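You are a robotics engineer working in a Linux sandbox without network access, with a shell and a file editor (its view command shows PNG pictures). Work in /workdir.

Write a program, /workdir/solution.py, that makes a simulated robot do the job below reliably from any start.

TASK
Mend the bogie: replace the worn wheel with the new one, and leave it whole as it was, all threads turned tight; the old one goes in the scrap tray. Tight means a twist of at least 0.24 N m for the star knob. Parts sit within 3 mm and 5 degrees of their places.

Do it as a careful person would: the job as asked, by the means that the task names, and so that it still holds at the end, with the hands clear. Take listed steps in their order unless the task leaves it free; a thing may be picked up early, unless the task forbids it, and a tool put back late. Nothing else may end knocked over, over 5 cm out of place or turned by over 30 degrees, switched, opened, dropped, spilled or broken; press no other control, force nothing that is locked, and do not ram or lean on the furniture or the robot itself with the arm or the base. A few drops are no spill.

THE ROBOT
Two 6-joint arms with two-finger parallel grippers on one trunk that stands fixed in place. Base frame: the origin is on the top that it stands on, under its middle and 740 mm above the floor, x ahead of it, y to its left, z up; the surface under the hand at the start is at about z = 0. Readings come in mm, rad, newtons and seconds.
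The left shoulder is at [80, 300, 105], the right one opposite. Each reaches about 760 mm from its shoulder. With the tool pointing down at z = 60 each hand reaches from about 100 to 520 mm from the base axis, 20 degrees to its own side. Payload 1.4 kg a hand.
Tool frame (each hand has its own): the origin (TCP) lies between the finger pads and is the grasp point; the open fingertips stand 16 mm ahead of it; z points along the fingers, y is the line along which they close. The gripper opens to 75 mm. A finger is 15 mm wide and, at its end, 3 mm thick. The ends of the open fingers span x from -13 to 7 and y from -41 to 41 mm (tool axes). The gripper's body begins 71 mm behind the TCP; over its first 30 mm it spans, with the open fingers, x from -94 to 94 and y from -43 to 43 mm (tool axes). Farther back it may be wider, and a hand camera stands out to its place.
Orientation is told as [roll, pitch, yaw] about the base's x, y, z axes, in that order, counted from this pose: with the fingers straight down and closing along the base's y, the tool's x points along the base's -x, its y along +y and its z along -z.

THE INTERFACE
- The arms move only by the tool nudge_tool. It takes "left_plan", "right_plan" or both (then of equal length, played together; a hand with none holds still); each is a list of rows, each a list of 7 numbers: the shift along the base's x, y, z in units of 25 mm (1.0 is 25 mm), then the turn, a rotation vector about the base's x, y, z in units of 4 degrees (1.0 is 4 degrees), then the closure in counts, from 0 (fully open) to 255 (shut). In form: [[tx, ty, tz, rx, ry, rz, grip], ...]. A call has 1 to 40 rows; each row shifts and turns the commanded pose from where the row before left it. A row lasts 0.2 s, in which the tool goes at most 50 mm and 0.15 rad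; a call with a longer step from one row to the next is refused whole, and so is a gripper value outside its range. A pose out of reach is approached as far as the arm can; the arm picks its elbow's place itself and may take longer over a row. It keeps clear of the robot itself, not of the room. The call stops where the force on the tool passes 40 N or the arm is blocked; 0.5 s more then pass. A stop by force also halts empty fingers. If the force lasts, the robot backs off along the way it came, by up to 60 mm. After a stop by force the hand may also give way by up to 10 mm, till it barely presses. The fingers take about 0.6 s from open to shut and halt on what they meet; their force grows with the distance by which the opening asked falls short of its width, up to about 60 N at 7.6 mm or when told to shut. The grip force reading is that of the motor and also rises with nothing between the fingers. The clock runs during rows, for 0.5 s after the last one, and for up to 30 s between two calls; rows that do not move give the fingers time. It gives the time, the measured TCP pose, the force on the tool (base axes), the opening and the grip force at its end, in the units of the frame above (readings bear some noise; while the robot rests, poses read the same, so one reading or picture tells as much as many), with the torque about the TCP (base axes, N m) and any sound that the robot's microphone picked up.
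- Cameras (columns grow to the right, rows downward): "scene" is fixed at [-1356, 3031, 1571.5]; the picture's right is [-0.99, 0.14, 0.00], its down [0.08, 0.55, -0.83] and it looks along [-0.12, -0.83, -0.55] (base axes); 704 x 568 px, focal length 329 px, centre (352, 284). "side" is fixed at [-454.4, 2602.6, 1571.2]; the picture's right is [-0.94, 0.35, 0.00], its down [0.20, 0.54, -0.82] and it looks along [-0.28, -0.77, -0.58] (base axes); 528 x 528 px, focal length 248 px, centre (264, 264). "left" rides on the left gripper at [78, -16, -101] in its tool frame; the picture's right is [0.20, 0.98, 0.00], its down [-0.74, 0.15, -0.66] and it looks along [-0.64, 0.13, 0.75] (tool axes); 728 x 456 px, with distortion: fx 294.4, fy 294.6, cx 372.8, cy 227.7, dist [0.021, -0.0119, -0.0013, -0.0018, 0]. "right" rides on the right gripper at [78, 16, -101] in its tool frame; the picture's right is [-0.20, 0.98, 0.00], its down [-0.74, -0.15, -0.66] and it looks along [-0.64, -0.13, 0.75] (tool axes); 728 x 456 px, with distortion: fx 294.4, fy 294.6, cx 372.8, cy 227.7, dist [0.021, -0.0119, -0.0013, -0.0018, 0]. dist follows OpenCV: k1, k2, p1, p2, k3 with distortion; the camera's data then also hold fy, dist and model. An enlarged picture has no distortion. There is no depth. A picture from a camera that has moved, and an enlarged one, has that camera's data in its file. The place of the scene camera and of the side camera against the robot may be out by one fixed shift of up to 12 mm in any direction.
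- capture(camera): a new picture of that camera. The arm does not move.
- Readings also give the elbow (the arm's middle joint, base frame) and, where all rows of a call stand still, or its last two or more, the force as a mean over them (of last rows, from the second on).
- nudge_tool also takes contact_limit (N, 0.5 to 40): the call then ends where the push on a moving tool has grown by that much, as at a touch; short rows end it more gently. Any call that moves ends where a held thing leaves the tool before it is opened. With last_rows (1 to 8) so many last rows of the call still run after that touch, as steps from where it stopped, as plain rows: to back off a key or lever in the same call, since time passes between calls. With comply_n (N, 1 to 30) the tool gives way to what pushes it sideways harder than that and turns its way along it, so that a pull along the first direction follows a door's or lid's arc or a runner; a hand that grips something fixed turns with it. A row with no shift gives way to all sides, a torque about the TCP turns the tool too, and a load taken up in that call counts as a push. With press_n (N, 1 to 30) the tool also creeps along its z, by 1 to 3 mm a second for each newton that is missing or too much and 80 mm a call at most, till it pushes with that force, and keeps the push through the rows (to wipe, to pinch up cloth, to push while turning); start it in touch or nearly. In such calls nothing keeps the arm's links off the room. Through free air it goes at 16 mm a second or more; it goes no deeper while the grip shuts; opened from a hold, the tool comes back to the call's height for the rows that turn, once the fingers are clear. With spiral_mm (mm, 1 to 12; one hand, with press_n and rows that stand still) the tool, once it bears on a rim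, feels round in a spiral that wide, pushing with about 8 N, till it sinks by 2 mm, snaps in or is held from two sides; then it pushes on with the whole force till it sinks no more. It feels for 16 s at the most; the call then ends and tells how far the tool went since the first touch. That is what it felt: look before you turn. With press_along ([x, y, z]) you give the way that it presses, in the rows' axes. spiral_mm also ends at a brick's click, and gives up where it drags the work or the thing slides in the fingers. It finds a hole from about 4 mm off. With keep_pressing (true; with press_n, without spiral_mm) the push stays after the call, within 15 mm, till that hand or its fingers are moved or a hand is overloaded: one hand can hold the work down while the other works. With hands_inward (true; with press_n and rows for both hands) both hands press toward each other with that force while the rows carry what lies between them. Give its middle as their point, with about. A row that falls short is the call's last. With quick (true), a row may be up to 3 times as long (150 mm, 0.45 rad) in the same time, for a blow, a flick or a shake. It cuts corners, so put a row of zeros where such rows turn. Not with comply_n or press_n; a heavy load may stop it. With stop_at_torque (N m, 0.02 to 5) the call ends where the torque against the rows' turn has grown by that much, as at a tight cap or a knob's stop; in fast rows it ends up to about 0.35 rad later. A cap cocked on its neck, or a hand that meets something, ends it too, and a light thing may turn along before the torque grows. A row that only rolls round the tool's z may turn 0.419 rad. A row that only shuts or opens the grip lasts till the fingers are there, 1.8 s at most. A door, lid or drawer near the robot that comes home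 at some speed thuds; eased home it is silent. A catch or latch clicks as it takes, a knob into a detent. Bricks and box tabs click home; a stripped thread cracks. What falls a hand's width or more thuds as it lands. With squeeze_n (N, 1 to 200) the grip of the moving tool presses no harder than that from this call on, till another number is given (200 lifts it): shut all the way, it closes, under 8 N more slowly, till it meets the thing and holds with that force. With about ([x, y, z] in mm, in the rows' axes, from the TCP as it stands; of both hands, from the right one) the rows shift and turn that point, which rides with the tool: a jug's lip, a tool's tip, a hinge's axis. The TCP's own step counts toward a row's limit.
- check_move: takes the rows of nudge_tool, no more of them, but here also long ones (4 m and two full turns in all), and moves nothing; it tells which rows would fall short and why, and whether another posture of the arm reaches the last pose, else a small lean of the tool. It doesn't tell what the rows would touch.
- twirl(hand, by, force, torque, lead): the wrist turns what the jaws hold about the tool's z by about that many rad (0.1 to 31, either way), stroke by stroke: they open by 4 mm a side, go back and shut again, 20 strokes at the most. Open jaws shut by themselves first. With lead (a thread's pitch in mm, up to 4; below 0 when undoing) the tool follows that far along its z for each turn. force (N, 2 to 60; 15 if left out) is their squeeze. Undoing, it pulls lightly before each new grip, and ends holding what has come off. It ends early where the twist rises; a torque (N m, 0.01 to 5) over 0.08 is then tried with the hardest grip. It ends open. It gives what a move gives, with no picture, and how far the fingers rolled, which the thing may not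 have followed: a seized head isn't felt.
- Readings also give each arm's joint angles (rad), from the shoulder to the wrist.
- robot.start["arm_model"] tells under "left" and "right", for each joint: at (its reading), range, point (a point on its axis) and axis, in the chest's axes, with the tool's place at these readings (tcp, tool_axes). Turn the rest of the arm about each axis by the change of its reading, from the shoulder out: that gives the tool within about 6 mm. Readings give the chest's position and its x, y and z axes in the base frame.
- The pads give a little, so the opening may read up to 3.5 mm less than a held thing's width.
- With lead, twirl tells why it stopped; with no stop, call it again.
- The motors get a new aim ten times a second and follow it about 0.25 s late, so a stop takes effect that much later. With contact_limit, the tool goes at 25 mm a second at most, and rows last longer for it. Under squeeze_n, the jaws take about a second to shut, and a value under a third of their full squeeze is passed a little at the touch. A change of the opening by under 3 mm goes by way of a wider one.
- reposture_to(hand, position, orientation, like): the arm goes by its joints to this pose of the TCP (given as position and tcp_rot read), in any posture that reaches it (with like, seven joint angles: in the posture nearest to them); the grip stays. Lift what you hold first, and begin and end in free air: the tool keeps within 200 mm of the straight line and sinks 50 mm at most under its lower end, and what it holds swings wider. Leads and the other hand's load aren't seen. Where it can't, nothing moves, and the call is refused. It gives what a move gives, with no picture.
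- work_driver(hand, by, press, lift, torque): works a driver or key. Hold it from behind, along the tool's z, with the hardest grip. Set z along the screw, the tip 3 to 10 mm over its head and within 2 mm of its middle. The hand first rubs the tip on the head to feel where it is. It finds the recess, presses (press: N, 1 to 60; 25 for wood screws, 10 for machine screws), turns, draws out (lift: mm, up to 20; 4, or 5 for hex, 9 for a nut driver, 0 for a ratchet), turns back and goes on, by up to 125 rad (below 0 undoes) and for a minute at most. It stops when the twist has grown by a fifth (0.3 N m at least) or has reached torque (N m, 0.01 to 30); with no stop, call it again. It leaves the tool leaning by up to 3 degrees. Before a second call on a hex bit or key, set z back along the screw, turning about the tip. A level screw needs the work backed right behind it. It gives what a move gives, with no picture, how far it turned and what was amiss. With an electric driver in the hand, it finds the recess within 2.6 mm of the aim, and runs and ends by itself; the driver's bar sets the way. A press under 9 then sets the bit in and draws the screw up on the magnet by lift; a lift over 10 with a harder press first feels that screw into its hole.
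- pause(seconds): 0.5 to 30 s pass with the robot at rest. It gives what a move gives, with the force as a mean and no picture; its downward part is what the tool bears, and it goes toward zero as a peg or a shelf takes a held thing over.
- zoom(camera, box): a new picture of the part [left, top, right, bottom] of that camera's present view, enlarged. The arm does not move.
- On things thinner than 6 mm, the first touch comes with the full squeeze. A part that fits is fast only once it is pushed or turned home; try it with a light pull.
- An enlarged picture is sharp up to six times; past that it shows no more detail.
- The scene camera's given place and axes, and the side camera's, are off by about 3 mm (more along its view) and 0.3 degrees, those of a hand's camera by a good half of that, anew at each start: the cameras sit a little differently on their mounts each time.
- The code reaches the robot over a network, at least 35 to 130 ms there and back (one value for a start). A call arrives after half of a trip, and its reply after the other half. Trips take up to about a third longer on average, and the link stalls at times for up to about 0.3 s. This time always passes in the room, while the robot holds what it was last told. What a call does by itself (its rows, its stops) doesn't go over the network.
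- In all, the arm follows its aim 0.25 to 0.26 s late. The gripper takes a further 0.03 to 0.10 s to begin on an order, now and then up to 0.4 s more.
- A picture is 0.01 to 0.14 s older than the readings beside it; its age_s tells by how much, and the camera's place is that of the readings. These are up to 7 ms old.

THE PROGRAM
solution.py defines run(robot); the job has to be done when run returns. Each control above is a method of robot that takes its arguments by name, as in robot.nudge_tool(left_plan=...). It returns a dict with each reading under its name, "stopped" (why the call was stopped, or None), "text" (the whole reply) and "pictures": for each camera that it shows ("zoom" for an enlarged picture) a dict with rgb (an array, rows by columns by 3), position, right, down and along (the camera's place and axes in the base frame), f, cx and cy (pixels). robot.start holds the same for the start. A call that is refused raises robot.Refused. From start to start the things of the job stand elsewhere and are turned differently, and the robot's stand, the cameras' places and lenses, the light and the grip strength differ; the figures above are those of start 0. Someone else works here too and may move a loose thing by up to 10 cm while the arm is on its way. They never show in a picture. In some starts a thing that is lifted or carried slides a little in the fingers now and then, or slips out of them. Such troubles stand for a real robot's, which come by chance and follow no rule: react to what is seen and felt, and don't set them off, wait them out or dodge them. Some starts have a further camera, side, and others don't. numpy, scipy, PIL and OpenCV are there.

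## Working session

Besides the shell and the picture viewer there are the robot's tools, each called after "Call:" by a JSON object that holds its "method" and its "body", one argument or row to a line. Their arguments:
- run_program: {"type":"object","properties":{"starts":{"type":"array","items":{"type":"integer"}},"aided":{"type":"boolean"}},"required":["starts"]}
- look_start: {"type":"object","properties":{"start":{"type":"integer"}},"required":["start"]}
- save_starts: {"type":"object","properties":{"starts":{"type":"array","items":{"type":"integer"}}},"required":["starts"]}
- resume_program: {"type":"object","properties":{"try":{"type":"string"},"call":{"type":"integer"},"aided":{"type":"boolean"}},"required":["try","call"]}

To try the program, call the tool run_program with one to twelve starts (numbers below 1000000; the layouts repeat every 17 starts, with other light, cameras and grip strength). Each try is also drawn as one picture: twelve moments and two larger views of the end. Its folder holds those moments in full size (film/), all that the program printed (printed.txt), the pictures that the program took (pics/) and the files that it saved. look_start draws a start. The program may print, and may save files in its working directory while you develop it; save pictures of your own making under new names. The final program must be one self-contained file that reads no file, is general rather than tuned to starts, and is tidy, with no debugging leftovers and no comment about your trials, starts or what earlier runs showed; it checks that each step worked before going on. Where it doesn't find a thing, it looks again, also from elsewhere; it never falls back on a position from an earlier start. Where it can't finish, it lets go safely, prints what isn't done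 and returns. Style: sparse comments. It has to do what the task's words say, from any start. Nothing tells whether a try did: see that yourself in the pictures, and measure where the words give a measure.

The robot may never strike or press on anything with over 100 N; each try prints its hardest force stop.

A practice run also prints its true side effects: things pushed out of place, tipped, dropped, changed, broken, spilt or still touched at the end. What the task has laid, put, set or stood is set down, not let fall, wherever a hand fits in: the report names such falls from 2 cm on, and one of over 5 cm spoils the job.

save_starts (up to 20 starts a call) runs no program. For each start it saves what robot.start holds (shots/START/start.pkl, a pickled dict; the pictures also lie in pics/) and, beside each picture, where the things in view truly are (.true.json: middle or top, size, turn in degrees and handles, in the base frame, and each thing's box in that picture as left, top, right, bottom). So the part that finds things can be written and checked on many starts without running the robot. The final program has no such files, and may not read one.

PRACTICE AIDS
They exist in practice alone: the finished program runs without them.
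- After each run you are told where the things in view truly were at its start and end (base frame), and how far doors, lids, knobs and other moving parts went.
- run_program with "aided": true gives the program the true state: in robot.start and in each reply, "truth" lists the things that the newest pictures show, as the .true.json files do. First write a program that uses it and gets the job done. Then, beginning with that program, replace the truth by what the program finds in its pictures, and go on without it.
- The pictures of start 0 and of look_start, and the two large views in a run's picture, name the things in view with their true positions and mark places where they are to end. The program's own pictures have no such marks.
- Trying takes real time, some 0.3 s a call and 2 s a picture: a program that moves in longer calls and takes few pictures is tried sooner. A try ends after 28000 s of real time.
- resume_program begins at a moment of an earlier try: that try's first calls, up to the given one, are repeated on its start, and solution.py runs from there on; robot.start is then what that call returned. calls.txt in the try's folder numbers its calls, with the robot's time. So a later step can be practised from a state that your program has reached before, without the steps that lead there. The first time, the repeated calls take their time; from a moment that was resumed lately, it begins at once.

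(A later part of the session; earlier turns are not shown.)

```bash
cd /workdir; cat src/a_base.py src/b_vision.py
```

```text
"""Replace the worn wheel of the shuttle bogie."""
from functools import lru_cache
from itertools import product

import cv2
import numpy as np
from scipy.ndimage import gaussian_filter1d, maximum_filter1d
from scipy.spatial import ConvexHull
from scipy.spatial.transform import Rotation

UP = np.array([0.0, 0.0, 1.0])
FINGERS_DOWN = np.diag([-1.0, 1.0, -1.0])


class Failed(Exception):
    """A step that could not be done."""


class Lost(Failed):
    """A thing that no look has found."""


def rot(vector):
    return Rotation.from_rotvec(vector).as_matrix()


def unrot(matrix):
    return Rotation.from_matrix(matrix).as_rotvec()


def pose(position=(0, 0, 0), axes=None):
    T = np.eye(4)
    T[:3, 3] = position
    if axes is not None:
        T[:3, :3] = axes
    return T


def flat(x, y, z=0.0, yaw=0.0):
    return pose((x, y, z), rot(UP * yaw))


def fingers_down(xy, z, yaw):
    return pose((*xy, z), rot(UP * yaw) @ FINGERS_DOWN)


def inv(T):
    return pose(-T[:3, :3].T @ T[:3, 3], T[:3, :3].T)


def apply(T, points):
    return np.asarray(points, float) @ T[:3, :3].T + T[:3, 3]


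def shifted(T, shift, turn=(0, 0, 0)):
    return pose(T[:3, 3] + shift, rot(turn) @ T[:3, :3])


def raised(T, by):
    return shifted(T, UP * by)


def between(A, B):
    """The shift and turn that lead from pose A to pose B."""
    return np.r_[B[:3, 3] - A[:3, 3], unrot(B[:3, :3] @ A[:3, :3].T)]


def yaw_of(T):
    return np.arctan2(-T[0, 1], T[1, 1])


def tilt_of(T):
    return np.arccos(np.clip(T[2, 2], -1, 1))


def wrap(angle, period=2 * np.pi):
    return (angle + period / 2) % period - period / 2


def norm(v):
    return np.linalg.norm(v, axis=-1)


def unit(v):
    return v / (norm(v)[..., None] + 1e-12)


def doubt(*spreads):
    return np.diag(np.square(np.array(spreads, float)))

# ---------------------------------------------------------------- pictures

MAT, GREY, BLACK, YELLOW, ORANGE, BROWN, BRASS, RED = range(8)
# The colours that a tone may stand for, and the mean and spread of its log(r/g), log(b/g) and log brightness,
# with the mat as the white balance. A colour's further rows are for glare, or for what it mirrors.
TONES = [([MAT], (-0.29, -0.21, -0.15), (0.06, 0.06, 0.45)),
         ([GREY, BRASS], (-0.02, -0.09, 0.35), (0.06, 0.08, 0.35)),
         ([BLACK], (-0.02, -0.10, -0.95), (0.08, 0.11, 0.42)),
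         ([BLACK, BRASS], (0.12, -0.45, -0.90), (0.09, 0.20, 0.36)),
         ([BLACK, GREY], (-0.03, -0.08, -0.25), (0.06, 0.07, 0.22)),
         ([BLACK, MAT], (-0.22, -0.18, -1.35), (0.09, 0.09, 0.28)),
         ([YELLOW, BRASS], (0.20, -1.60, 0.45), (0.07, 0.32, 0.38)),
         ([YELLOW, BRASS], (0.06, -1.00, 0.60), (0.07, 0.25, 0.22)),
         ([ORANGE], (0.60, -1.42, 0.50), (0.11, 0.30, 0.40)),
         ([ORANGE, BRASS], (0.34, -1.05, 0.65), (0.07, 0.18, 0.22)),
         ([ORANGE, BRASS], (0.19, -0.66, 0.64), (0.06, 0.14, 0.20)),
         ([BROWN], (0.27, -0.44, -0.20), (0.06, 0.09, 0.40)),
         ([BROWN], (0.68, -0.24, -0.80), (0.15, 0.13, 0.33)),
         ([RED], (1.25, -0.20, 0.40), (0.33, 0.12, 0.40))]


class View:
    """A picture without distortion, with its camera's pose and each pixel's colour classes."""

    def __init__(self, picture):
        self.f, self.centre = picture["f"], np.array([picture["cx"], picture["cy"]]) - 0.5
        axes = np.array([picture["right"], picture["down"], picture["along"]]).T
        self.camera = pose(picture["position"], Rotation.from_matrix(axes).as_matrix())
        rgb = np.ascontiguousarray(picture["rgb"], np.float32)
        if "dist" in picture:
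            K = np.array([[self.f, 0, self.centre[0]], [0, self.f, self.centre[1]], [0, 0, 1]])
            lens = K.copy()
            lens[1, 1] = picture["fy"]
            maps = cv2.initUndistortRectifyMap(lens, np.array(picture["dist"], float), None, K,
                                               rgb.shape[1::-1], cv2.CV_32FC1)
            rgb = cv2.remap(rgb, *maps, cv2.INTER_LINEAR, borderMode=cv2.BORDER_REPLICATE)
        self.size, self.hand, self.anchored = np.array(rgb.shape[1::-1]), None, False
        self.rgb = cv2.GaussianBlur(rgb, (0, 0), 0.7)
        log = np.log(cv2.GaussianBlur(rgb, (0, 0), 1.0) + 10)
        tone = np.dstack([log[..., 0] - log[..., 1], log[..., 2] - log[..., 1], log.max(2)])
        green = (tone[..., 0] + tone[..., 1] < -0.25) & (tone[..., 0] < -0.06) & (tone[..., 2] > 4.2)
        mat = np.median(tone[green], axis=0) if green.sum() > 3000 else np.float32([-0.2, -0.21, 4.8])
        tone += np.float32([-0.3, -0.22, 0]) - mat
        odds, total = np.zeros((RED + 1, *rgb.shape[:2]), np.float32), 1e-20
        for colours, mean, spread in TONES:
            off = (tone - np.float32(mean)) / np.float32(spread)
            density = (1 + np.einsum("ijk,ijk->ij", off, off) / 8) ** -5.5 / np.prod(np.float32(spread))
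            odds[colours] += density
            total = total + density
        self.classes = odds / total

    def project(self, points):
        c = apply(inv(self.camera), points)
        return c[..., :2] / np.maximum(c[..., 2:], 1e-3) * self.f + self.centre

    def rays(self, pixels):
        xy = (np.asarray(pixels, float) - self.centre) / self.f
        return unit(np.concatenate([xy, np.ones_like(xy[..., :1])], -1) @ self.camera[:3, :3].T)

    def at_height(self, pixels, z):
        rays, eye = self.rays(pixels), self.camera[:3, 3]
        return eye + rays * (z - eye[2]) / np.minimum(rays[..., 2:], -1e-3)

    def shows(self, pixels, margin=0):
        return np.all((pixels >= margin) & (pixels <= self.size - 1 - margin), axis=-1)

    def chance(self, pixels, colour):
        uv = np.clip(np.rint(pixels), 0, self.size - 1).astype(int)
        return self.classes[colour, uv[..., 1], uv[..., 0]]

    def share(self, points, colour):
        """The chance that points are in the picture and have a colour there."""
        pixels = self.project(points)
        return self.shows(pixels) * self.chance(pixels, colour)

    def sample(self, pixels):
        return cv2.remap(self.rgb, pixels.astype(np.float32), None, cv2.INTER_LINEAR,
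                         borderMode=cv2.BORDER_REPLICATE)


# ---------------------------------------------------------------- shapes

class Solid:
    """A convex piece. Each row of edges is a point, its tangent and the radius of the rounding."""

    def __init__(self, colour, corners, edges=(), slack=0.3):
        self.colour, self.edges, self.slack = colour, np.vstack([np.zeros((0, 7)), *edges]), slack
        self.corners = np.array(corners, float)
        self.planes = np.unique(ConvexHull(self.corners).equations.round(4), axis=0)

    def hit(self, eye, rays, shrink=0.0):
        """How far each ray goes before it enters, and whether it does so through an end face."""
        speed = rays @ self.planes[:, :3].T + 1e-12
        reach = -(self.planes[:, :3] @ eye + self.planes[:, 3] + shrink) / speed
        entries = np.where(speed < 0, reach, -np.inf)
        enter, leave = entries.max(1), np.where(speed > 0, reach, np.inf).min(1)
        end_face = np.abs(self.planes[entries.argmax(1), 2]) > 0.95
        return np.where((enter < leave) & (enter > 0), enter, np.inf), end_face


def line(a, b, radius=0.0, step=2.0):
    a, b = np.array(a, float), np.array(b, float)
    n = max(1, int(norm(b - a) / step))
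    points = a + (np.arange(n)[:, None] + 0.5) / n * (b - a)
    return np.vstack([np.c_[points, np.tile(np.r_[unit(b - a), r], (n, 1))] for r in {radius, -radius}])


def loop(points):
    tangents = unit(np.roll(points, -1, 0) - np.roll(points, 1, 0))
    return np.c_[points, tangents, np.zeros(len(points))]


def circle(radius, z, n, x=0.0, y=0.0):
    a = np.arange(n) * 2 * np.pi / n
    return np.c_[x + radius * np.cos(a), y + radius * np.sin(a), np.full(n, float(z))]


def box(colour, xs, ys, zs, radius=0.0):
    low, high = np.array([xs, ys, zs], float).T
    picks = np.array(list(np.ndindex(2, 2, 2)), bool)
    inner = np.where(picks, high - radius, low + radius)
    edges = [line(inner[i], inner[i | bit], radius) for i in range(8) for bit in (1, 2, 4) if not i & bit]
    return Solid(colour, np.where(picks, high, low), edges, 0.3 + 0.45 * radius)


def disc(colour, radius, z0, z1, x=0.0, y=0.0):
    n = int(16 + 2.5 * radius)
    edges = [loop(circle(radius, z1, n, x, y))]
    if abs(z1 - z0) > 0.7:
        edges += [loop(circle(radius, z0, n, x, y)), line((x, y, z0), (x, y, z1), radius, 1.5)]
    return Solid(colour, np.vstack([circle(radius, z, 24, x, y) for z in (z0, z1)]), edges)


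class Body:
    """Solids that move together."""

    def __init__(self, solids, place):
        self.solids, self.pose, self.spread = solids, place, None

    @property
    def xy(self):
        return self.pose[:2, 3]

    def corners(self):
        return apply(self.pose, np.vstack([s.corners for s in self.solids]))


# ---------------------------------------------------------------- matching shapes to pictures

def cast(bodies, eye, rays, shrunk=False):
    """For each ray: distance, colour, end face or not, and index of the first body met."""
    n = len(rays)
    depth, colour, face, owner = np.full(n, np.inf), np.full(n, MAT), np.zeros(n, bool), np.full(n, -1)
    for index, body in enumerate(bodies):
        origin, local = apply(inv(body.pose), eye), rays @ body.pose[:3, :3]
        for solid in body.solids:
            d, end_face = solid.hit(origin, local, solid.slack if shrunk else 0.0)
            near = d < depth
            depth[near], colour[near], face[near], owner[near] = d[near], solid.colour, end_face[near], index
    return depth, colour, face, owner


def outline(view, body, others):
    """The body's visible edge points, their outward normals, the colours either side, and which are outermost."""
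    eye, bodies = view.camera[:3, 3], [body] + list(others)
    edges = np.vstack([s.edges for s in body.solids])
    slack = np.concatenate([np.full(len(s.edges), s.slack) for s in body.solids])
    own = np.concatenate([np.full(len(s.edges), s.colour) for s in body.solids])
    points = apply(body.pose, edges[:, :3])
    across = unit(np.cross(edges[:, 3:6] @ body.pose[:3, :3].T, points - eye))
    points = points + across * edges[:, 6:]
    keep = view.shows(view.project(points), 4)
    keep[keep] = cast(bodies, eye, unit(points[keep] - eye), True)[0] > norm(points[keep] - eye) - 0.3
    points, across, own = points[keep], across[keep], own[keep]
    step = across * (slack[keep, None] + 0.4)
    a, b = (cast(bodies, eye, unit(points + s * step - eye)) for s in (-1, 1))
    distance = norm(points - eye)
    keep = (a[1] != b[1]) | ((a[2] != b[2]) & (edges[keep, 6] == 0) & (a[3] == b[3]))
    keep &= ((a[3] == 0) & (a[1] == own)) | ((b[3] == 0) & (b[1] == own))
    keep &= ~((a[2] | b[2]) & (a[3] == b[3]) & (np.abs(unit(points - eye) @ body.pose[:3, 2]) < 0.25))
    for side in (a, b):
        keep &= ((side[3] == 0) & (side[1] == own)) | (side[0] > distance - 3)
    flip = (a[3] != 0)[:, None]
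    colours = np.where(flip, np.c_[b[1], a[1]], np.c_[a[1], b[1]])
    return points[keep], np.where(flip, -across, across)[keep], colours[keep], (a[3] != b[3])[keep]


def match(view, points, across, colours, outer, reach):
    """Seeks each edge within reach pixels along its normal: pixels found, normals and weights."""
    pixels = view.project(points)
    along = unit(view.project(points + 0.1 * np.cross(across, unit(points - view.camera[:3, 3]))) - pixels)
    normals = along[:, ::-1] * (1, -1)
    normals *= np.sign(((view.project(points + 0.1 * across) - pixels) * normals).sum(1))[:, None]
    step, side = max(0.5, reach / 20), 6
    half = int(round(reach / step))
    offsets = np.arange(-half - side, half + side + 1) * step
    track = pixels[:, None] + offsets[:, None] * normals[:, None]
    rgb = sum(view.sample(track + s * along[:, None]) for s in (-1.5, 0, 1.5)) / 3
    before, after = view.chance(track, colours[:, :1]), view.chance(track, colours[:, 1:])
    # Where a sheen makes both sides equally bright, the change of colour alone marks the edge.
    strength = np.maximum(norm(np.gradient(rgb, axis=1)), -22 * gaussian_filter1d(before, 0.8 / step, order=1))
    strength /= min(step, 1.0)
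    after[outer] = 0.6 * after[outer] + 0.4 * (1 - before[outer])
    inner = np.arange(side, side + 2 * half + 1)
    agree = (np.mean([before[:, inner - k] for k in range(2, side + 1)], 0)
             * np.mean([after[:, inner + k] for k in range(2, side + 1)], 0))
    score = np.sqrt(strength[:, inner]) * agree * np.exp(-0.5 * (offsets[inner] / reach) ** 2)
    rows = np.arange(len(points))
    best = score.argmax(1)
    weights = np.clip(agree[rows, best] * 3, 0, 1) * (agree[rows, best] > 0.08)
    weights *= (colours[:, 0] != colours[:, 1]) | (reach < 4)
    best = best + side
    best += np.array([strength[rows, best + k] for k in range(-2, 3)]).argmax(0) - 2
    left, mid, right = (strength[rows, best + k] for k in (-1, 0, 1))
    fine = np.clip(0.5 * (right - left) / np.maximum(2 * mid - left - right, 1e-3), -1, 1)
    weights *= np.clip((mid - 3) / 10, 0, 1)
    return pixels + (offsets[best] + fine * step)[:, None] * normals, normals, weights


def track(view, body, others, spread, reaches=(16, 8, 4, 2.5)):
    """Moves the body onto its edges in the picture and gives the share of its silhouette that fits.

    spread is the covariance of its pose along and about its own axes, in mm and rad."""
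    prior, share, body.spread = body.pose, 0.0, spread
    stiffness = np.linalg.inv(spread)
    for reach in reaches:
        points, across, colours, outer = outline(view, body, others)
        if len(points) < 12:
            return 0.0
        found, normals, weights = match(view, points, across, colours, outer, reach)
        local = apply(inv(body.pose), points)
        for scale in np.geomspace(reach, max(0.5, reach / 6), 6):
            pixels = view.project(apply(body.pose, local))
            miss = ((found - pixels) * normals).sum(1)
            slope = np.array([((view.project(apply(body.pose, local + 0.01 * e)) - pixels) * normals).sum(1)
                              for e in np.eye(3)]).T / 0.01
            J = np.c_[slope, np.cross(local, slope)]
            w = weights / (1 + (miss / scale) ** 2) ** 2 / (1 + 1.5 * scale) ** 2
            off = between(np.eye(4), inv(prior) @ body.pose)
            body.spread = np.linalg.inv(J.T @ (J * w[:, None]) + stiffness)
            move = body.spread @ (J.T @ (w * miss) - stiffness @ off)
            body.pose = body.pose @ pose(move[:3], rot(move[3:]))
        share = np.sum(outer & (np.abs(miss) < max(1.2, reach / 3)) & (weights > 0.1)) / max(outer.sum(), 1)
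    return share
```

```bash
cd /workdir; cat src/c_shapes.py src/d_arm.py
```

```text
# ---------------------------------------------------------------- the things of the job
# Each has its origin under its middle. The bogie's x runs through the studs, its y toward the back wall.

STUD_X, STUD_TOP = 48.0, 76.5
WHEEL_SEAT, GUARD_SEAT, KNOB_SEAT = 25.0, 52.0, 62.0


def frame_shape():
    solids = [box(GREY, (-95.7, 95.7), (-22, 50), (0, 18), 1.5), box(GREY, (-96, 96), (44, 50), (10, 45.8), 1.5),
              box(YELLOW, (-60, 60), (-22.2, -21), (2.5, 15))]
    for s in (-1, 1):
        solids += [box(BLACK, sorted((s * 83.5, s * 125.2)), (4.6, 25.9), (18, 26.4), 1.5),
                   box(BLACK, sorted((s * 115, s * 125.2)), (4.6, 25.9), (0, 20), 1.5),
                   disc(GREY, 8.8, 26.8, 27.4, s * 104.4, 15.2),
                   disc(GREY, 6, 18, GUARD_SEAT, s * STUD_X), disc(GREY, 3.8, 50, STUD_TOP, s * STUD_X)]
    return solids


def wheel_shape(colour):
    return [disc(colour, 26, 2.3, 23.7), disc(GREY, 16.7, 0, 26), disc(BLACK, 14.2, 25.4, 26.05),
            disc(GREY, 9.5, 25.5, 26.1)]


def guard_shape():
    return [box(YELLOW, (-70, 70), (-13, 13), (0, 10)), box(YELLOW, (-15.9, 15.9), (-6.9, 6.9), (6, 26), 1.5),
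            disc(MAT, 4.6, 9.5, 10.05, -STUD_X), disc(MAT, 4.6, 9.5, 10.05, STUD_X)]


def knob_shape():
    radius = 15.58 - 1.25 * np.cos(np.arange(72) * np.pi / 6)
    low, high = circle(radius, 5.6, 72), circle(radius, 17, 72)
    return [Solid(BLACK, np.vstack([low, high]), [loop(low), loop(high)], 1.0), disc(BRASS, 8, 0, 5.6),
            disc(BLACK, 4.2, 0.5, -0.05)]


def tray_shape():
    whole, walls = (-65, 65), ((-65, -61.5), (61.5, 65))
    return ([box(RED, whole, whole, (0, 4), 1.5)] + [box(RED, wall, (-62, 62), (0, 35), 1.5) for wall in walls]
            + [box(RED, (-62, 62), wall, (0, 35), 1.5) for wall in walls])


def leaflet_shape():
    """The leaning board, with its origin in the middle of its lower edge."""
    return [Solid(GREY, [(x, y, z) for x in (-210, 210) for y, z in ((0, 0), (135, 265), (193, 0))])]


def robot_shape():
    """The trunk's post, and the feet of both arms on their plates."""
    solids = [disc(GREY, 55, 0, 250)]
    for y in (300, -300):
        solids += [disc(BLACK, 50, 0, 150, 60, y), box(BLACK, (30, 135), (y - 105, y + 105), (0, 2))]
    return solids


def hand_shape(width):
    """The fingers at this opening, and the gripper's body, in the tool frame."""
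    sections = [(15.7, 5.8, -6.1, 2.8), (-12.0, 6.35, -27.7, 7.4), (-50.0, 6.8, -60.0, 22.8), (-75.0, 8.0, -90.0, 36.0)]
    solids = [Solid(BLACK, box(BLACK, (-94, 12), (-70, 70), (-150, -58)).corners)]
    for s in (-1, 1):
        rings = [np.array([(front, 0, z), (front, s * thick, z), (back, s * 2.8, z), (back, 0, z)])
                 + (0, s * width / 2, 0) for z, front, back, thick in sections]
        for a, b, sides in zip(rings, rings[1:], ((0, 1, 3), (0, 1), ())):
            edges = [line(a[i], b[i], 0, 1.0) for i in sides]
            if a is rings[0]:
                edges += [line(a[i], a[i - 1], 0, 0.5) for i in (0, 1)]
            solids.append(Solid(BLACK, np.vstack([a, b]), edges))
    return solids


def likeness(view, body, others):
    """The share of the body that is in sight, and how well it and its surroundings have the right colours."""
    corners = view.project(body.corners())
    low, high = corners.min(0), corners.max(0)
    if np.any(high - low > 5 * view.size):
        return 0.0, 0.0, 0.0
    ticks = np.linspace(-0.1, 1.1, 36)
    pixels = low + (high - low) * np.dstack(np.meshgrid(ticks, ticks)).reshape(-1, 2)
    eye, rays = view.camera[:3, 3], view.rays(pixels)
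    (depth, colour, _, _), (depth_without, colour_without, _, _) = cast([body], eye, rays), cast(others, eye, rays)
    own, around = view.shows(pixels) & (depth < depth_without), view.shows(pixels) & (depth >= depth_without)
    if not own.any():
        return 0.0, 0.0, 0.0
    without = view.chance(pixels, colour_without)
    telling = view.chance(pixels, colour) * (1 - 0.5 * without)
    return own.sum() / np.isfinite(depth).sum(), telling[own].mean(), without[around].mean() if around.any() else 1.0


def patches(view, colour, hidden_by=()):
    """The pixels of each patch of a colour that no known body accounts for, largest first."""
    mask = (view.classes[colour] > 0.5).astype(np.uint8)
    for body in hidden_by:
        for solid in body.solids:
            corners = apply(body.pose, solid.corners)
            if solid.colour == colour and apply(inv(view.camera), corners)[:, 2].min() > 1:
                hull = cv2.convexHull(np.clip(view.project(corners), -2e4, 2e4).astype(np.int32))
                cv2.fillConvexPoly(mask, hull, 0)
                cv2.polylines(mask, [hull], True, 0, 5)
    mask = cv2.morphologyEx(mask, cv2.MORPH_OPEN, np.ones((3, 3), np.uint8))
    count, labels, stats, _ = cv2.connectedComponentsWithStats(mask)
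    order = sorted(range(1, count), key=lambda i: -stats[i, cv2.CC_STAT_AREA])
    return [np.argwhere(labels == i)[:, ::-1] for i in order[:14] if stats[i, cv2.CC_STAT_AREA] > 40]


def footprints(view, colour, height, lengths, hidden_by):
    """Middle and direction of each patch that, taken to lie at this height, has a length in the given range."""
    for pixels in patches(view, colour, hidden_by):
        points = view.at_height(pixels, height)[:, :2].astype(np.float32)
        middle, sides, angle = cv2.minAreaRect(points)
        if lengths[0] < max(sides) < lengths[1] and norm(middle - view.camera[:2, 3]) < 850:
            yield np.array(middle), np.radians(angle) + (np.pi / 2 if sides[1] > sides[0] else 0)


def best_fit(view, guesses, others, spread, reaches, likely=lambda place: 1.0):
    """The guess that fits the picture best once it is tracked, and its score."""
    best, best_score = None, 0.0
    for body in guesses:
        if likeness(view, body, others)[2] < 0.25:
            continue
        share = track(view, body, others, spread, reaches)
        seen, colours, around = likeness(view, body, others)
        score = share * colours * min(1.0, seen / 0.8) * min(1.0, around / 0.5) * likely(body.pose)
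        if score > best_score:
            best, best_score = body, score
    return best, best_score


def placed(solids, T):
    """The same solids, moved."""
    return [Solid(s.colour, apply(T, s.corners),
                  [np.c_[apply(T, s.edges[:, :3]), s.edges[:, 3:6] @ T[:3, :3].T, s.edges[:, 6]]], s.slack)
            for s in solids]


def bogie_shape(worn_side):
    solids = frame_shape() + placed(guard_shape(), flat(0, 0, GUARD_SEAT))
    for s in (-1, 1):
        solids += placed(wheel_shape(BROWN if s == worn_side else ORANGE)[:2], flat(s * STUD_X, 0, WHEEL_SEAT))
        solids += placed(knob_shape(), flat(s * STUD_X, 0, KNOB_SEAT))
    return solids


def worn_side(views, place):
    return max((-1, 1), key=lambda side: sum(likeness(view, Body(bogie_shape(side), place), [view.hand])[1]
                                             for view in views))


def find_bogie(view):
    """The whole bogie in a picture, and its score."""
    shape, spread = bogie_shape(0), doubt(40, 40, 30, 0.07, 0.07, 0.3)
    guesses = [Body(shape, flat(*middle, 0, yaw + flip))
               for middle, yaw in footprints(view, YELLOW, 62, (60, 230), [view.hand]) for flip in (0, np.pi)]
    body, _ = best_fit(view, guesses, [view.hand], spread, (30, 20, 12, 6))
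    guesses = [Body(bogie_shape(worn_side([view], body.pose)), body.pose)] if body else []
    return best_fit(view, guesses, [view.hand], spread, (12, 6, 4, 2.5))


def find_leaflet(views, bogie):
    """The pose behind the bogie at which the pictures best show white paper with mat round it, and its score."""
    rim = [((x, 4, 8), (x, -12, 0)) for x in range(-195, 196, 30)]
    rim += [((s * 201, z / 2, z), (s * 219, z / 2, z)) for s in (-1, 1) for z in (10, 25, 40, 55)]
    grid = product(range(-260, 261, 10), range(70, 350, 8), np.linspace(-0.6, 0.6, 31))
    x, y, yaw = np.array(list(grid)).T
    axes, origins = bogie[:3, :3] @ rot(UP * yaw[:, None]), apply(bogie, np.c_[x, y, 0 * x])
    scores = np.mean([np.max([view.share(origins + axes @ inside, GREY) * view.share(origins + axes @ outside, MAT)
                              for view in views], axis=0) for inside, outside in rim], axis=0)
    good = scores >= 0.95 * scores.max()
    return bogie @ flat(x[good].mean(), y[good].mean(), 0, yaw[good].mean()), scores.max()


def joined(bodies, origin):
    return Body([s for body in bodies for s in placed(body.solids, inv(origin) @ body.pose)], origin)


@lru_cache
def hand_points(width):
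    """Points all over the fingers, the gripper's body and the camera."""
    underside = [(x, -71) for x in range(-94, 12, 15)] + [(40, -90), (70, -90), (96, -84), (112, -102)]
    points = [(x, y, z) for x, z in underside for y in range(-42, 43, 14)]
    for z in (*np.arange(15.7, -25, -4), -37, -50, -64):
        back, thick = np.interp(z, (-64, -12, 15.7), (-94, -31, -6.5)), np.interp(z, (-50, -12, 15.7), (24, 8, 2.8))
        points += [(x, s * (width / 2 + t), z)
                   for x in np.linspace(back, 6.5, 2 + int(-back / 12)) for s in (-1, 1) for t in (0, thick)]
    return np.array(points)


def clearance(points, bodies):
    """How near the points come to the bodies."""
    gaps = [np.inf]
    for body in bodies:
        local = apply(inv(body.pose), points)
        gaps += [(local @ s.planes[:, :3].T + s.planes[:, 3]).max(1).min() for s in body.solids]
    return min(gaps)


# ---------------------------------------------------------------- the arms

JOINTS = [0, 1, 3, 4, 5, 6]
MARGINS = np.array([[0.04, 0.04, 0.5, 0.04, 0.04, 0.14], [-0.04, -0.04, -0.04, -0.07, -0.04, -0.14]])
# How far each joint trails its aim by friction and sags by weight, in rad; the second at a lever of 300 mm.
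LAG, SAG = np.array([[6.5, 20.5, 18, 17.5, 12, 14.5], [0, 2, 4, 0, 0, 0]]) / 1000
CAMERA_MOUNTS = {"left": pose((77.7, -16.0, -100.4), rot((-0.5996, -0.4882, 1.3041))),
                 "right": pose((77.7, 16.0, -100.4), rot((-0.5151, -0.6325, 1.6901)))}
WIDE_OPEN = 75.0
PADS, WRIST = np.array([[-2.0, 0.0, 10.0], [0.0, 0.0, -130.0]])


def row(step, closure):
    return np.r_[step[:3] / 25, np.degrees(step[3:]) / 4].round(5).tolist() + [closure]


class Arm:
    """One arm. It takes and gives true poses: its readings, corrected by what its camera has seen."""

    def __init__(self, robot, side):
        self.robot, self.side = robot, side
        model = {key: np.array(value) for key, value in robot.start["arm_model"][side].items()}
        chest = pose(robot.start["chest position"], np.array(robot.start["chest axes"]).T)
        self.rest, self.limits = model["at"][JOINTS], model["range"][JOINTS].T + MARGINS
        self.points = apply(chest, model["point"][JOINTS])
        self.axes = unit(model["axis"][JOINTS] @ chest[:3, :3].T)
        self.home = chest @ pose(model["tcp"], rot(unrot(model["tool_axes"].T)))
        self.mount, self.opening = CAMERA_MOUNTS[side], WIDE_OPEN
        self.calibrated, self.held, self.hold = False, None, np.eye(4)
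        # A Kalman filter's state: the joints' offsets, their backlash, and the shift of the shoulder.
        self.flaws = np.zeros(15)
        self.doubt = doubt(0.05, 0.02, 0.02, 0.05, 0.03, 0.05, *[0.003] * 6, 20, 20, 8)
        self.residue, self.heading = np.zeros(6), np.zeros(6)
        self.note(robot.start)
        self.aim, self.moves_since_stop = self.q.copy(), np.full(6, np.inf)

    def forward(self, q):
        """The tool's pose at these joint angles, and its Jacobian."""
        T, axes, points = np.eye(4), np.zeros((6, 3)), np.zeros((6, 3))
        for i, R in enumerate(rot(self.axes * (q - self.rest)[:, None])):
            axes[i], points[i] = T[:3, :3] @ self.axes[i], apply(T, self.points[i])
            T = T @ pose(self.points[i] - R @ self.points[i], R)
        T = T @ self.home
        return T, np.vstack([np.cross(axes, T[:3, 3] - points).T, axes.T])

    def truly(self, q):
        T, J = self.forward(q + self.flaws[:6] + self.flaws[6:12] * self.heading)
        return shifted(T, self.flaws[12:] + self.residue[:3], self.residue[3:]), J

    @property
    def tool(self):
        return self.truly(self.q)[0]

    def holds_squarely(self, lean=0.0):
        slant = tilt_of(FINGERS_DOWN @ self.hold[:3, :3])
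        return -0.15 < slant - lean < 0.25 and abs(self.width - self.held.width) < 4.5

    def uncertainty(self):
        """How the flaws move the tool, and the covariance of its pose."""
        J = self.truly(self.q)[1]
        H = np.hstack([J, J * self.heading, np.eye(6, 3)])
        return H, H @ self.doubt @ H.T + doubt(0.9, 0.9, 0.9, 0.005, 0.005, 0.005)

    def correct(self, tool, covariance):
        """Learns from the pose at which a picture shows the tool to be."""
        self.residue = np.zeros(6)
        H, expected = self.uncertainty()
        gain = self.doubt @ H.T @ np.linalg.inv(expected)
        self.flaws = self.flaws + gain @ between(self.tool, tool)
        self.doubt = self.doubt - gain @ (expected - covariance) @ gain.T + doubt(*[3e-4] * 6, *[0] * 6, *[0.1] * 3)
        self.residue = between(self.tool, tool)

    def solve(self, target, q, model=None, lever=200):
        """Joint angles for a pose, and how far they fall short of it, with a rad counted as lever mm."""
        weights = np.array([1, 1, 1, lever, lever, lever])
        for _ in range(20):
            T, J = (model or self.truly)(q)
            miss, J = between(T, target) * weights, J * weights[:, None]
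            if norm(miss) < 0.05:
                break
            if not model:
                J = J * np.where(J.T @ miss > 0, q < self.limits[1], q > self.limits[0])
            step = np.linalg.solve(J.T @ J + 25 * np.eye(6), J.T @ miss)
            q = q + step * 0.5 / max(np.abs(step).max(), 0.5)
            q = q if model else np.clip(q, *self.limits)
        return q, norm(miss)

    @property
    def base(self):
        """The pose of the robot's base frame."""
        R = rot(self.axes[0] * self.flaws[0])
        return pose(self.flaws[12:] + self.points[0] - R @ self.points[0], R)

    @property
    def shoulder(self):
        return apply(self.base, self.points[0])[:2]

    def bearing(self, point):
        x, y = np.asarray(point)[:2] - self.shoulder
        return np.arctan2(y, x)

    def reach(self, point):
        return norm(np.asarray(point)[..., :2] - self.shoulder)

    def outward(self, bearing, reach, z, spin=0.0):
        return fingers_down(self.shoulder + reach * np.array([np.cos(bearing), np.sin(bearing)]), z, bearing + spin)

    @property
    def parked(self):
        return self.outward(0.5 * np.sign(self.shoulder[1]), 170, 145)

    def leaned(self, target, angle):
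        """The pose with the fingers tipped away from the shoulder, about their pads."""
        bearing = self.bearing(target[:3, 3])
        R = rot(angle * np.array([np.sin(bearing), -np.cos(bearing), 0])) @ target[:3, :3]
        return pose(apply(target, PADS) - R @ PADS, R)

    def posture(self, target, lean=0.0):
        """Joint angles that reach a pose, leaning no more than the reach demands, or None."""
        bearing = self.bearing(target[:3, 3])
        seed = self.rest.copy()
        seed[[0, 5]] = self.axes[0, 2] * bearing, np.clip(wrap(yaw_of(target) - bearing), -1.9, 1.9)
        best, low, high = None, 0.0, lean
        for attempt in range(9):
            angle = (low, high)[attempt] if attempt < 2 else (low + high) / 2
            q, miss = self.solve(self.leaned(target, angle), seed)
            if miss < 0.3:
                best, high, seed = q, angle, q
            else:
                low = angle
            if high - low < 0.004:
                break
        return best

    def note(self, reply):
        def read(name):
            return np.array(reply[f"{self.side}_{name}"], float)

        reading = pose(read("position"), Rotation.from_euler("xyz", read("tcp_rot")).as_matrix() @ FINGERS_DOWN)
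        self.q = self.solve(reading, read("joint angles")[JOINTS], self.forward)[0]
        self.width, self.torque = float(read("width")), read("ft_torque")

    def send(self, aims, opening=None, **options):
        """Plays joint aims as rows, with a new opening from the second on. Tells whether all of them ran."""
        rows, last = [], self.forward(self.aim)[0]
        for q in aims:
            T = self.forward(q)[0]
            step, last = between(last, T), T
            parts = int(max(norm(step[:3]) / 48, norm(step[3:]) / (0.44 if options.get("quick") else 0.145))) + 1
            rows += [row(step / parts, round(255 * (1 - self.opening / WIDE_OPEN)))] * parts
            self.opening = self.opening if opening is None else opening
        self.aim = aims[-1].copy()
        for first in range(0, len(rows), 40):
            reply = self.robot.nudge_tool(**{f"{self.side}_plan": rows[first:first + 40]}, **options)
            self.note(reply)
            if reply["stopped"] or "out of reach" in reply["text"] or "would meet" in reply["text"]:
                self.aim, self.moves_since_stop = self.q.copy(), np.zeros(6)
                return False
        return True

    def ahead(self, q, lead):
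        """The aim at which the joints come to rest at q, after moving in these directions."""
        lever = self.reach(apply(self.truly(q)[0], WRIST)) - 20
        return q + (lead * LAG - SAG) * (1, lever / 300, 1, 1, 1, 1)

    def follow(self, path, opening=None, touching=False, **options):
        """Sets the fingers, then goes through joint angles. The arm is slackened before the fingers open."""
        aims = [] if opening is None else [self.ahead(self.q, 0) if opening else self.aim] * 2
        lead, heading, before = np.zeros(6), self.heading, self.q
        for last, q in zip([before] + path, path):
            lead = np.clip(lead + (q - last) / 0.002, -1, 1)
            heading = np.where(np.abs(lead) > 0.9, lead, heading)
            goal = q + self.flaws[6:12] * (self.heading - heading)
            aims.append(self.ahead(goal, lead))
        done = self.send(aims, opening, **options)
        play = np.clip(self.heading + (self.q - before) / np.maximum(-self.flaws[6:12], 0.001), -1, 1)
        self.heading = heading if len(path) > 1 else play
        if self.held:
            self.held.pose = self.tool @ self.hold
        if done and not touching:
            self.learn(np.abs(lead) > 0.9, np.abs(self.q - before), self.q - goal)
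        return done

    def learn(self, driven, moved, miss):
        """The commanded pose isn't read, and jumps at a stop: it is averaged from where the last moves ended."""
        telling = driven & (moved > 0.01) | (np.abs(miss) > 0.025) & (self.moves_since_stop < 3)
        stuck = driven & ~telling & (moved < 0.5 * np.abs(miss))
        self.moves_since_stop += telling
        self.aim += telling * miss / np.clip(self.moves_since_stop, 1, 5) + stuck * np.clip(miss / 2, -0.003, 0.003)

    def route(self, targets, stride=35.0, swing=0.13):
        """Joint angles through poses, straight but for skirting the shoulder, in steps of stride mm or swing rad."""
        path = [self.q]
        for target in targets:
            start, goal = path[-1], self.posture(target, lean=0.4)
            if goal is None:
                goal, miss = self.solve(target, start, lever=40)
                if miss > 30:
                    raise Failed("a place is out of the arm's reach")
            here, there = (self.truly(q)[0][:3, 3] for q in (start, goal))
            nearest = min(self.reach(here), self.reach(there), 200)
            count = int(max(norm(there - here) / stride, np.abs(goal - start).max() / swing)) + 1
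            for share in np.arange(1, count) / count:
                q, point = start + share * (goal - start), here + share * (there - here)
                point[:2] = self.shoulder + max(self.reach(point), nearest) * unit(point[:2] - self.shoulder)
                straight, miss = self.solve(pose(point, self.truly(q)[0][:3, :3]), q)
                path.append(straight if miss < 10 else q)
            path.append(goal)
        return path[1:-1] + [0.25 * path[-2] + 0.75 * path[-1], path[-1]]

    def clears_robot(self, *targets):
        """Whether the way through these poses, and a margin round its end, keeps the arm off the robot itself."""
        forearm = np.linspace(self.shoulder, apply(targets[-1], WRIST)[:2], 20)
        if norm(forearm - self.base[:2, 3]).min() < 100:
            return False
        poses = [self.forward(q)[0] for q in [self.aim] + self.route(targets, 80, 0.8)[-36:]]
        poses += [shifted(poses[-1], rot(UP * angle) @ (8, 0, -4)) for angle in np.arange(4) * np.pi / 2]
        rows = [row(between(a, b), 0) for a, b in zip(poses, poses[1:])]
        return "would meet" not in self.robot.check_move(**{f"{self.side}_plan": rows})["text"]

    def move(self, *targets, stride=35.0, **options):
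        return self.follow(self.route(targets, stride, 0.36 if options.get("quick") else 0.13), **options)

    def by_wrist(self, point, x, y, yaw):
        """The change of the wrist's joints, which stick least, that shifts a point of the tool and turns about it."""
        tool, J = self.truly(self.q)
        J = J[:, 3:]
        J[:3] += np.cross(J[3:].T, tool[:3, :3] @ point).T
        return np.r_[0, 0, 0, np.linalg.solve(J[[0, 1, 5]], (x, y, yaw))]

    def dipped(self, point, by):
        """Joint angles that lower a point of the tool by the shoulder alone, so that no other joint slips."""
        tool, J = self.truly(self.q)
        rate = J[2, 1] + np.cross(J[3:, 1], tool[:3, :3] @ point)[2]
        return self.q - np.eye(6)[1] * by / rate

    def settle(self, target):
        """Works off what friction has left of the way, and tells whether the pads are there."""
        target = self.truly(self.route([target])[-1])[0]
        for _ in range(4):
            miss, turn = apply(target, PADS) - apply(self.tool, PADS), between(self.tool, target)[3:]
            if abs(miss[2]) > 3.5 or norm(miss[:2]) > 4 or norm(turn * (1, 1, 0.2)) > 0.035:
                self.move(target)
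            elif norm(miss[:2]) > 2.5 or abs(turn[2]) > 0.04:
                self.follow([self.q + self.by_wrist(PADS, *miss[:2], turn[2])])
            else:
                return True
        return False

    def picture(self, box=None):
        if box is None:
            view = View(self.robot.capture(camera=self.side)["pictures"][self.side])
        else:
            view = View(self.robot.zoom(camera=self.side, box=box)["pictures"]["zoom"])
        return self.locate(view)

    def locate(self, view):
        view.camera, view.hand = self.tool @ self.mount, Body(hand_shape(self.width), self.tool)
        return view
```

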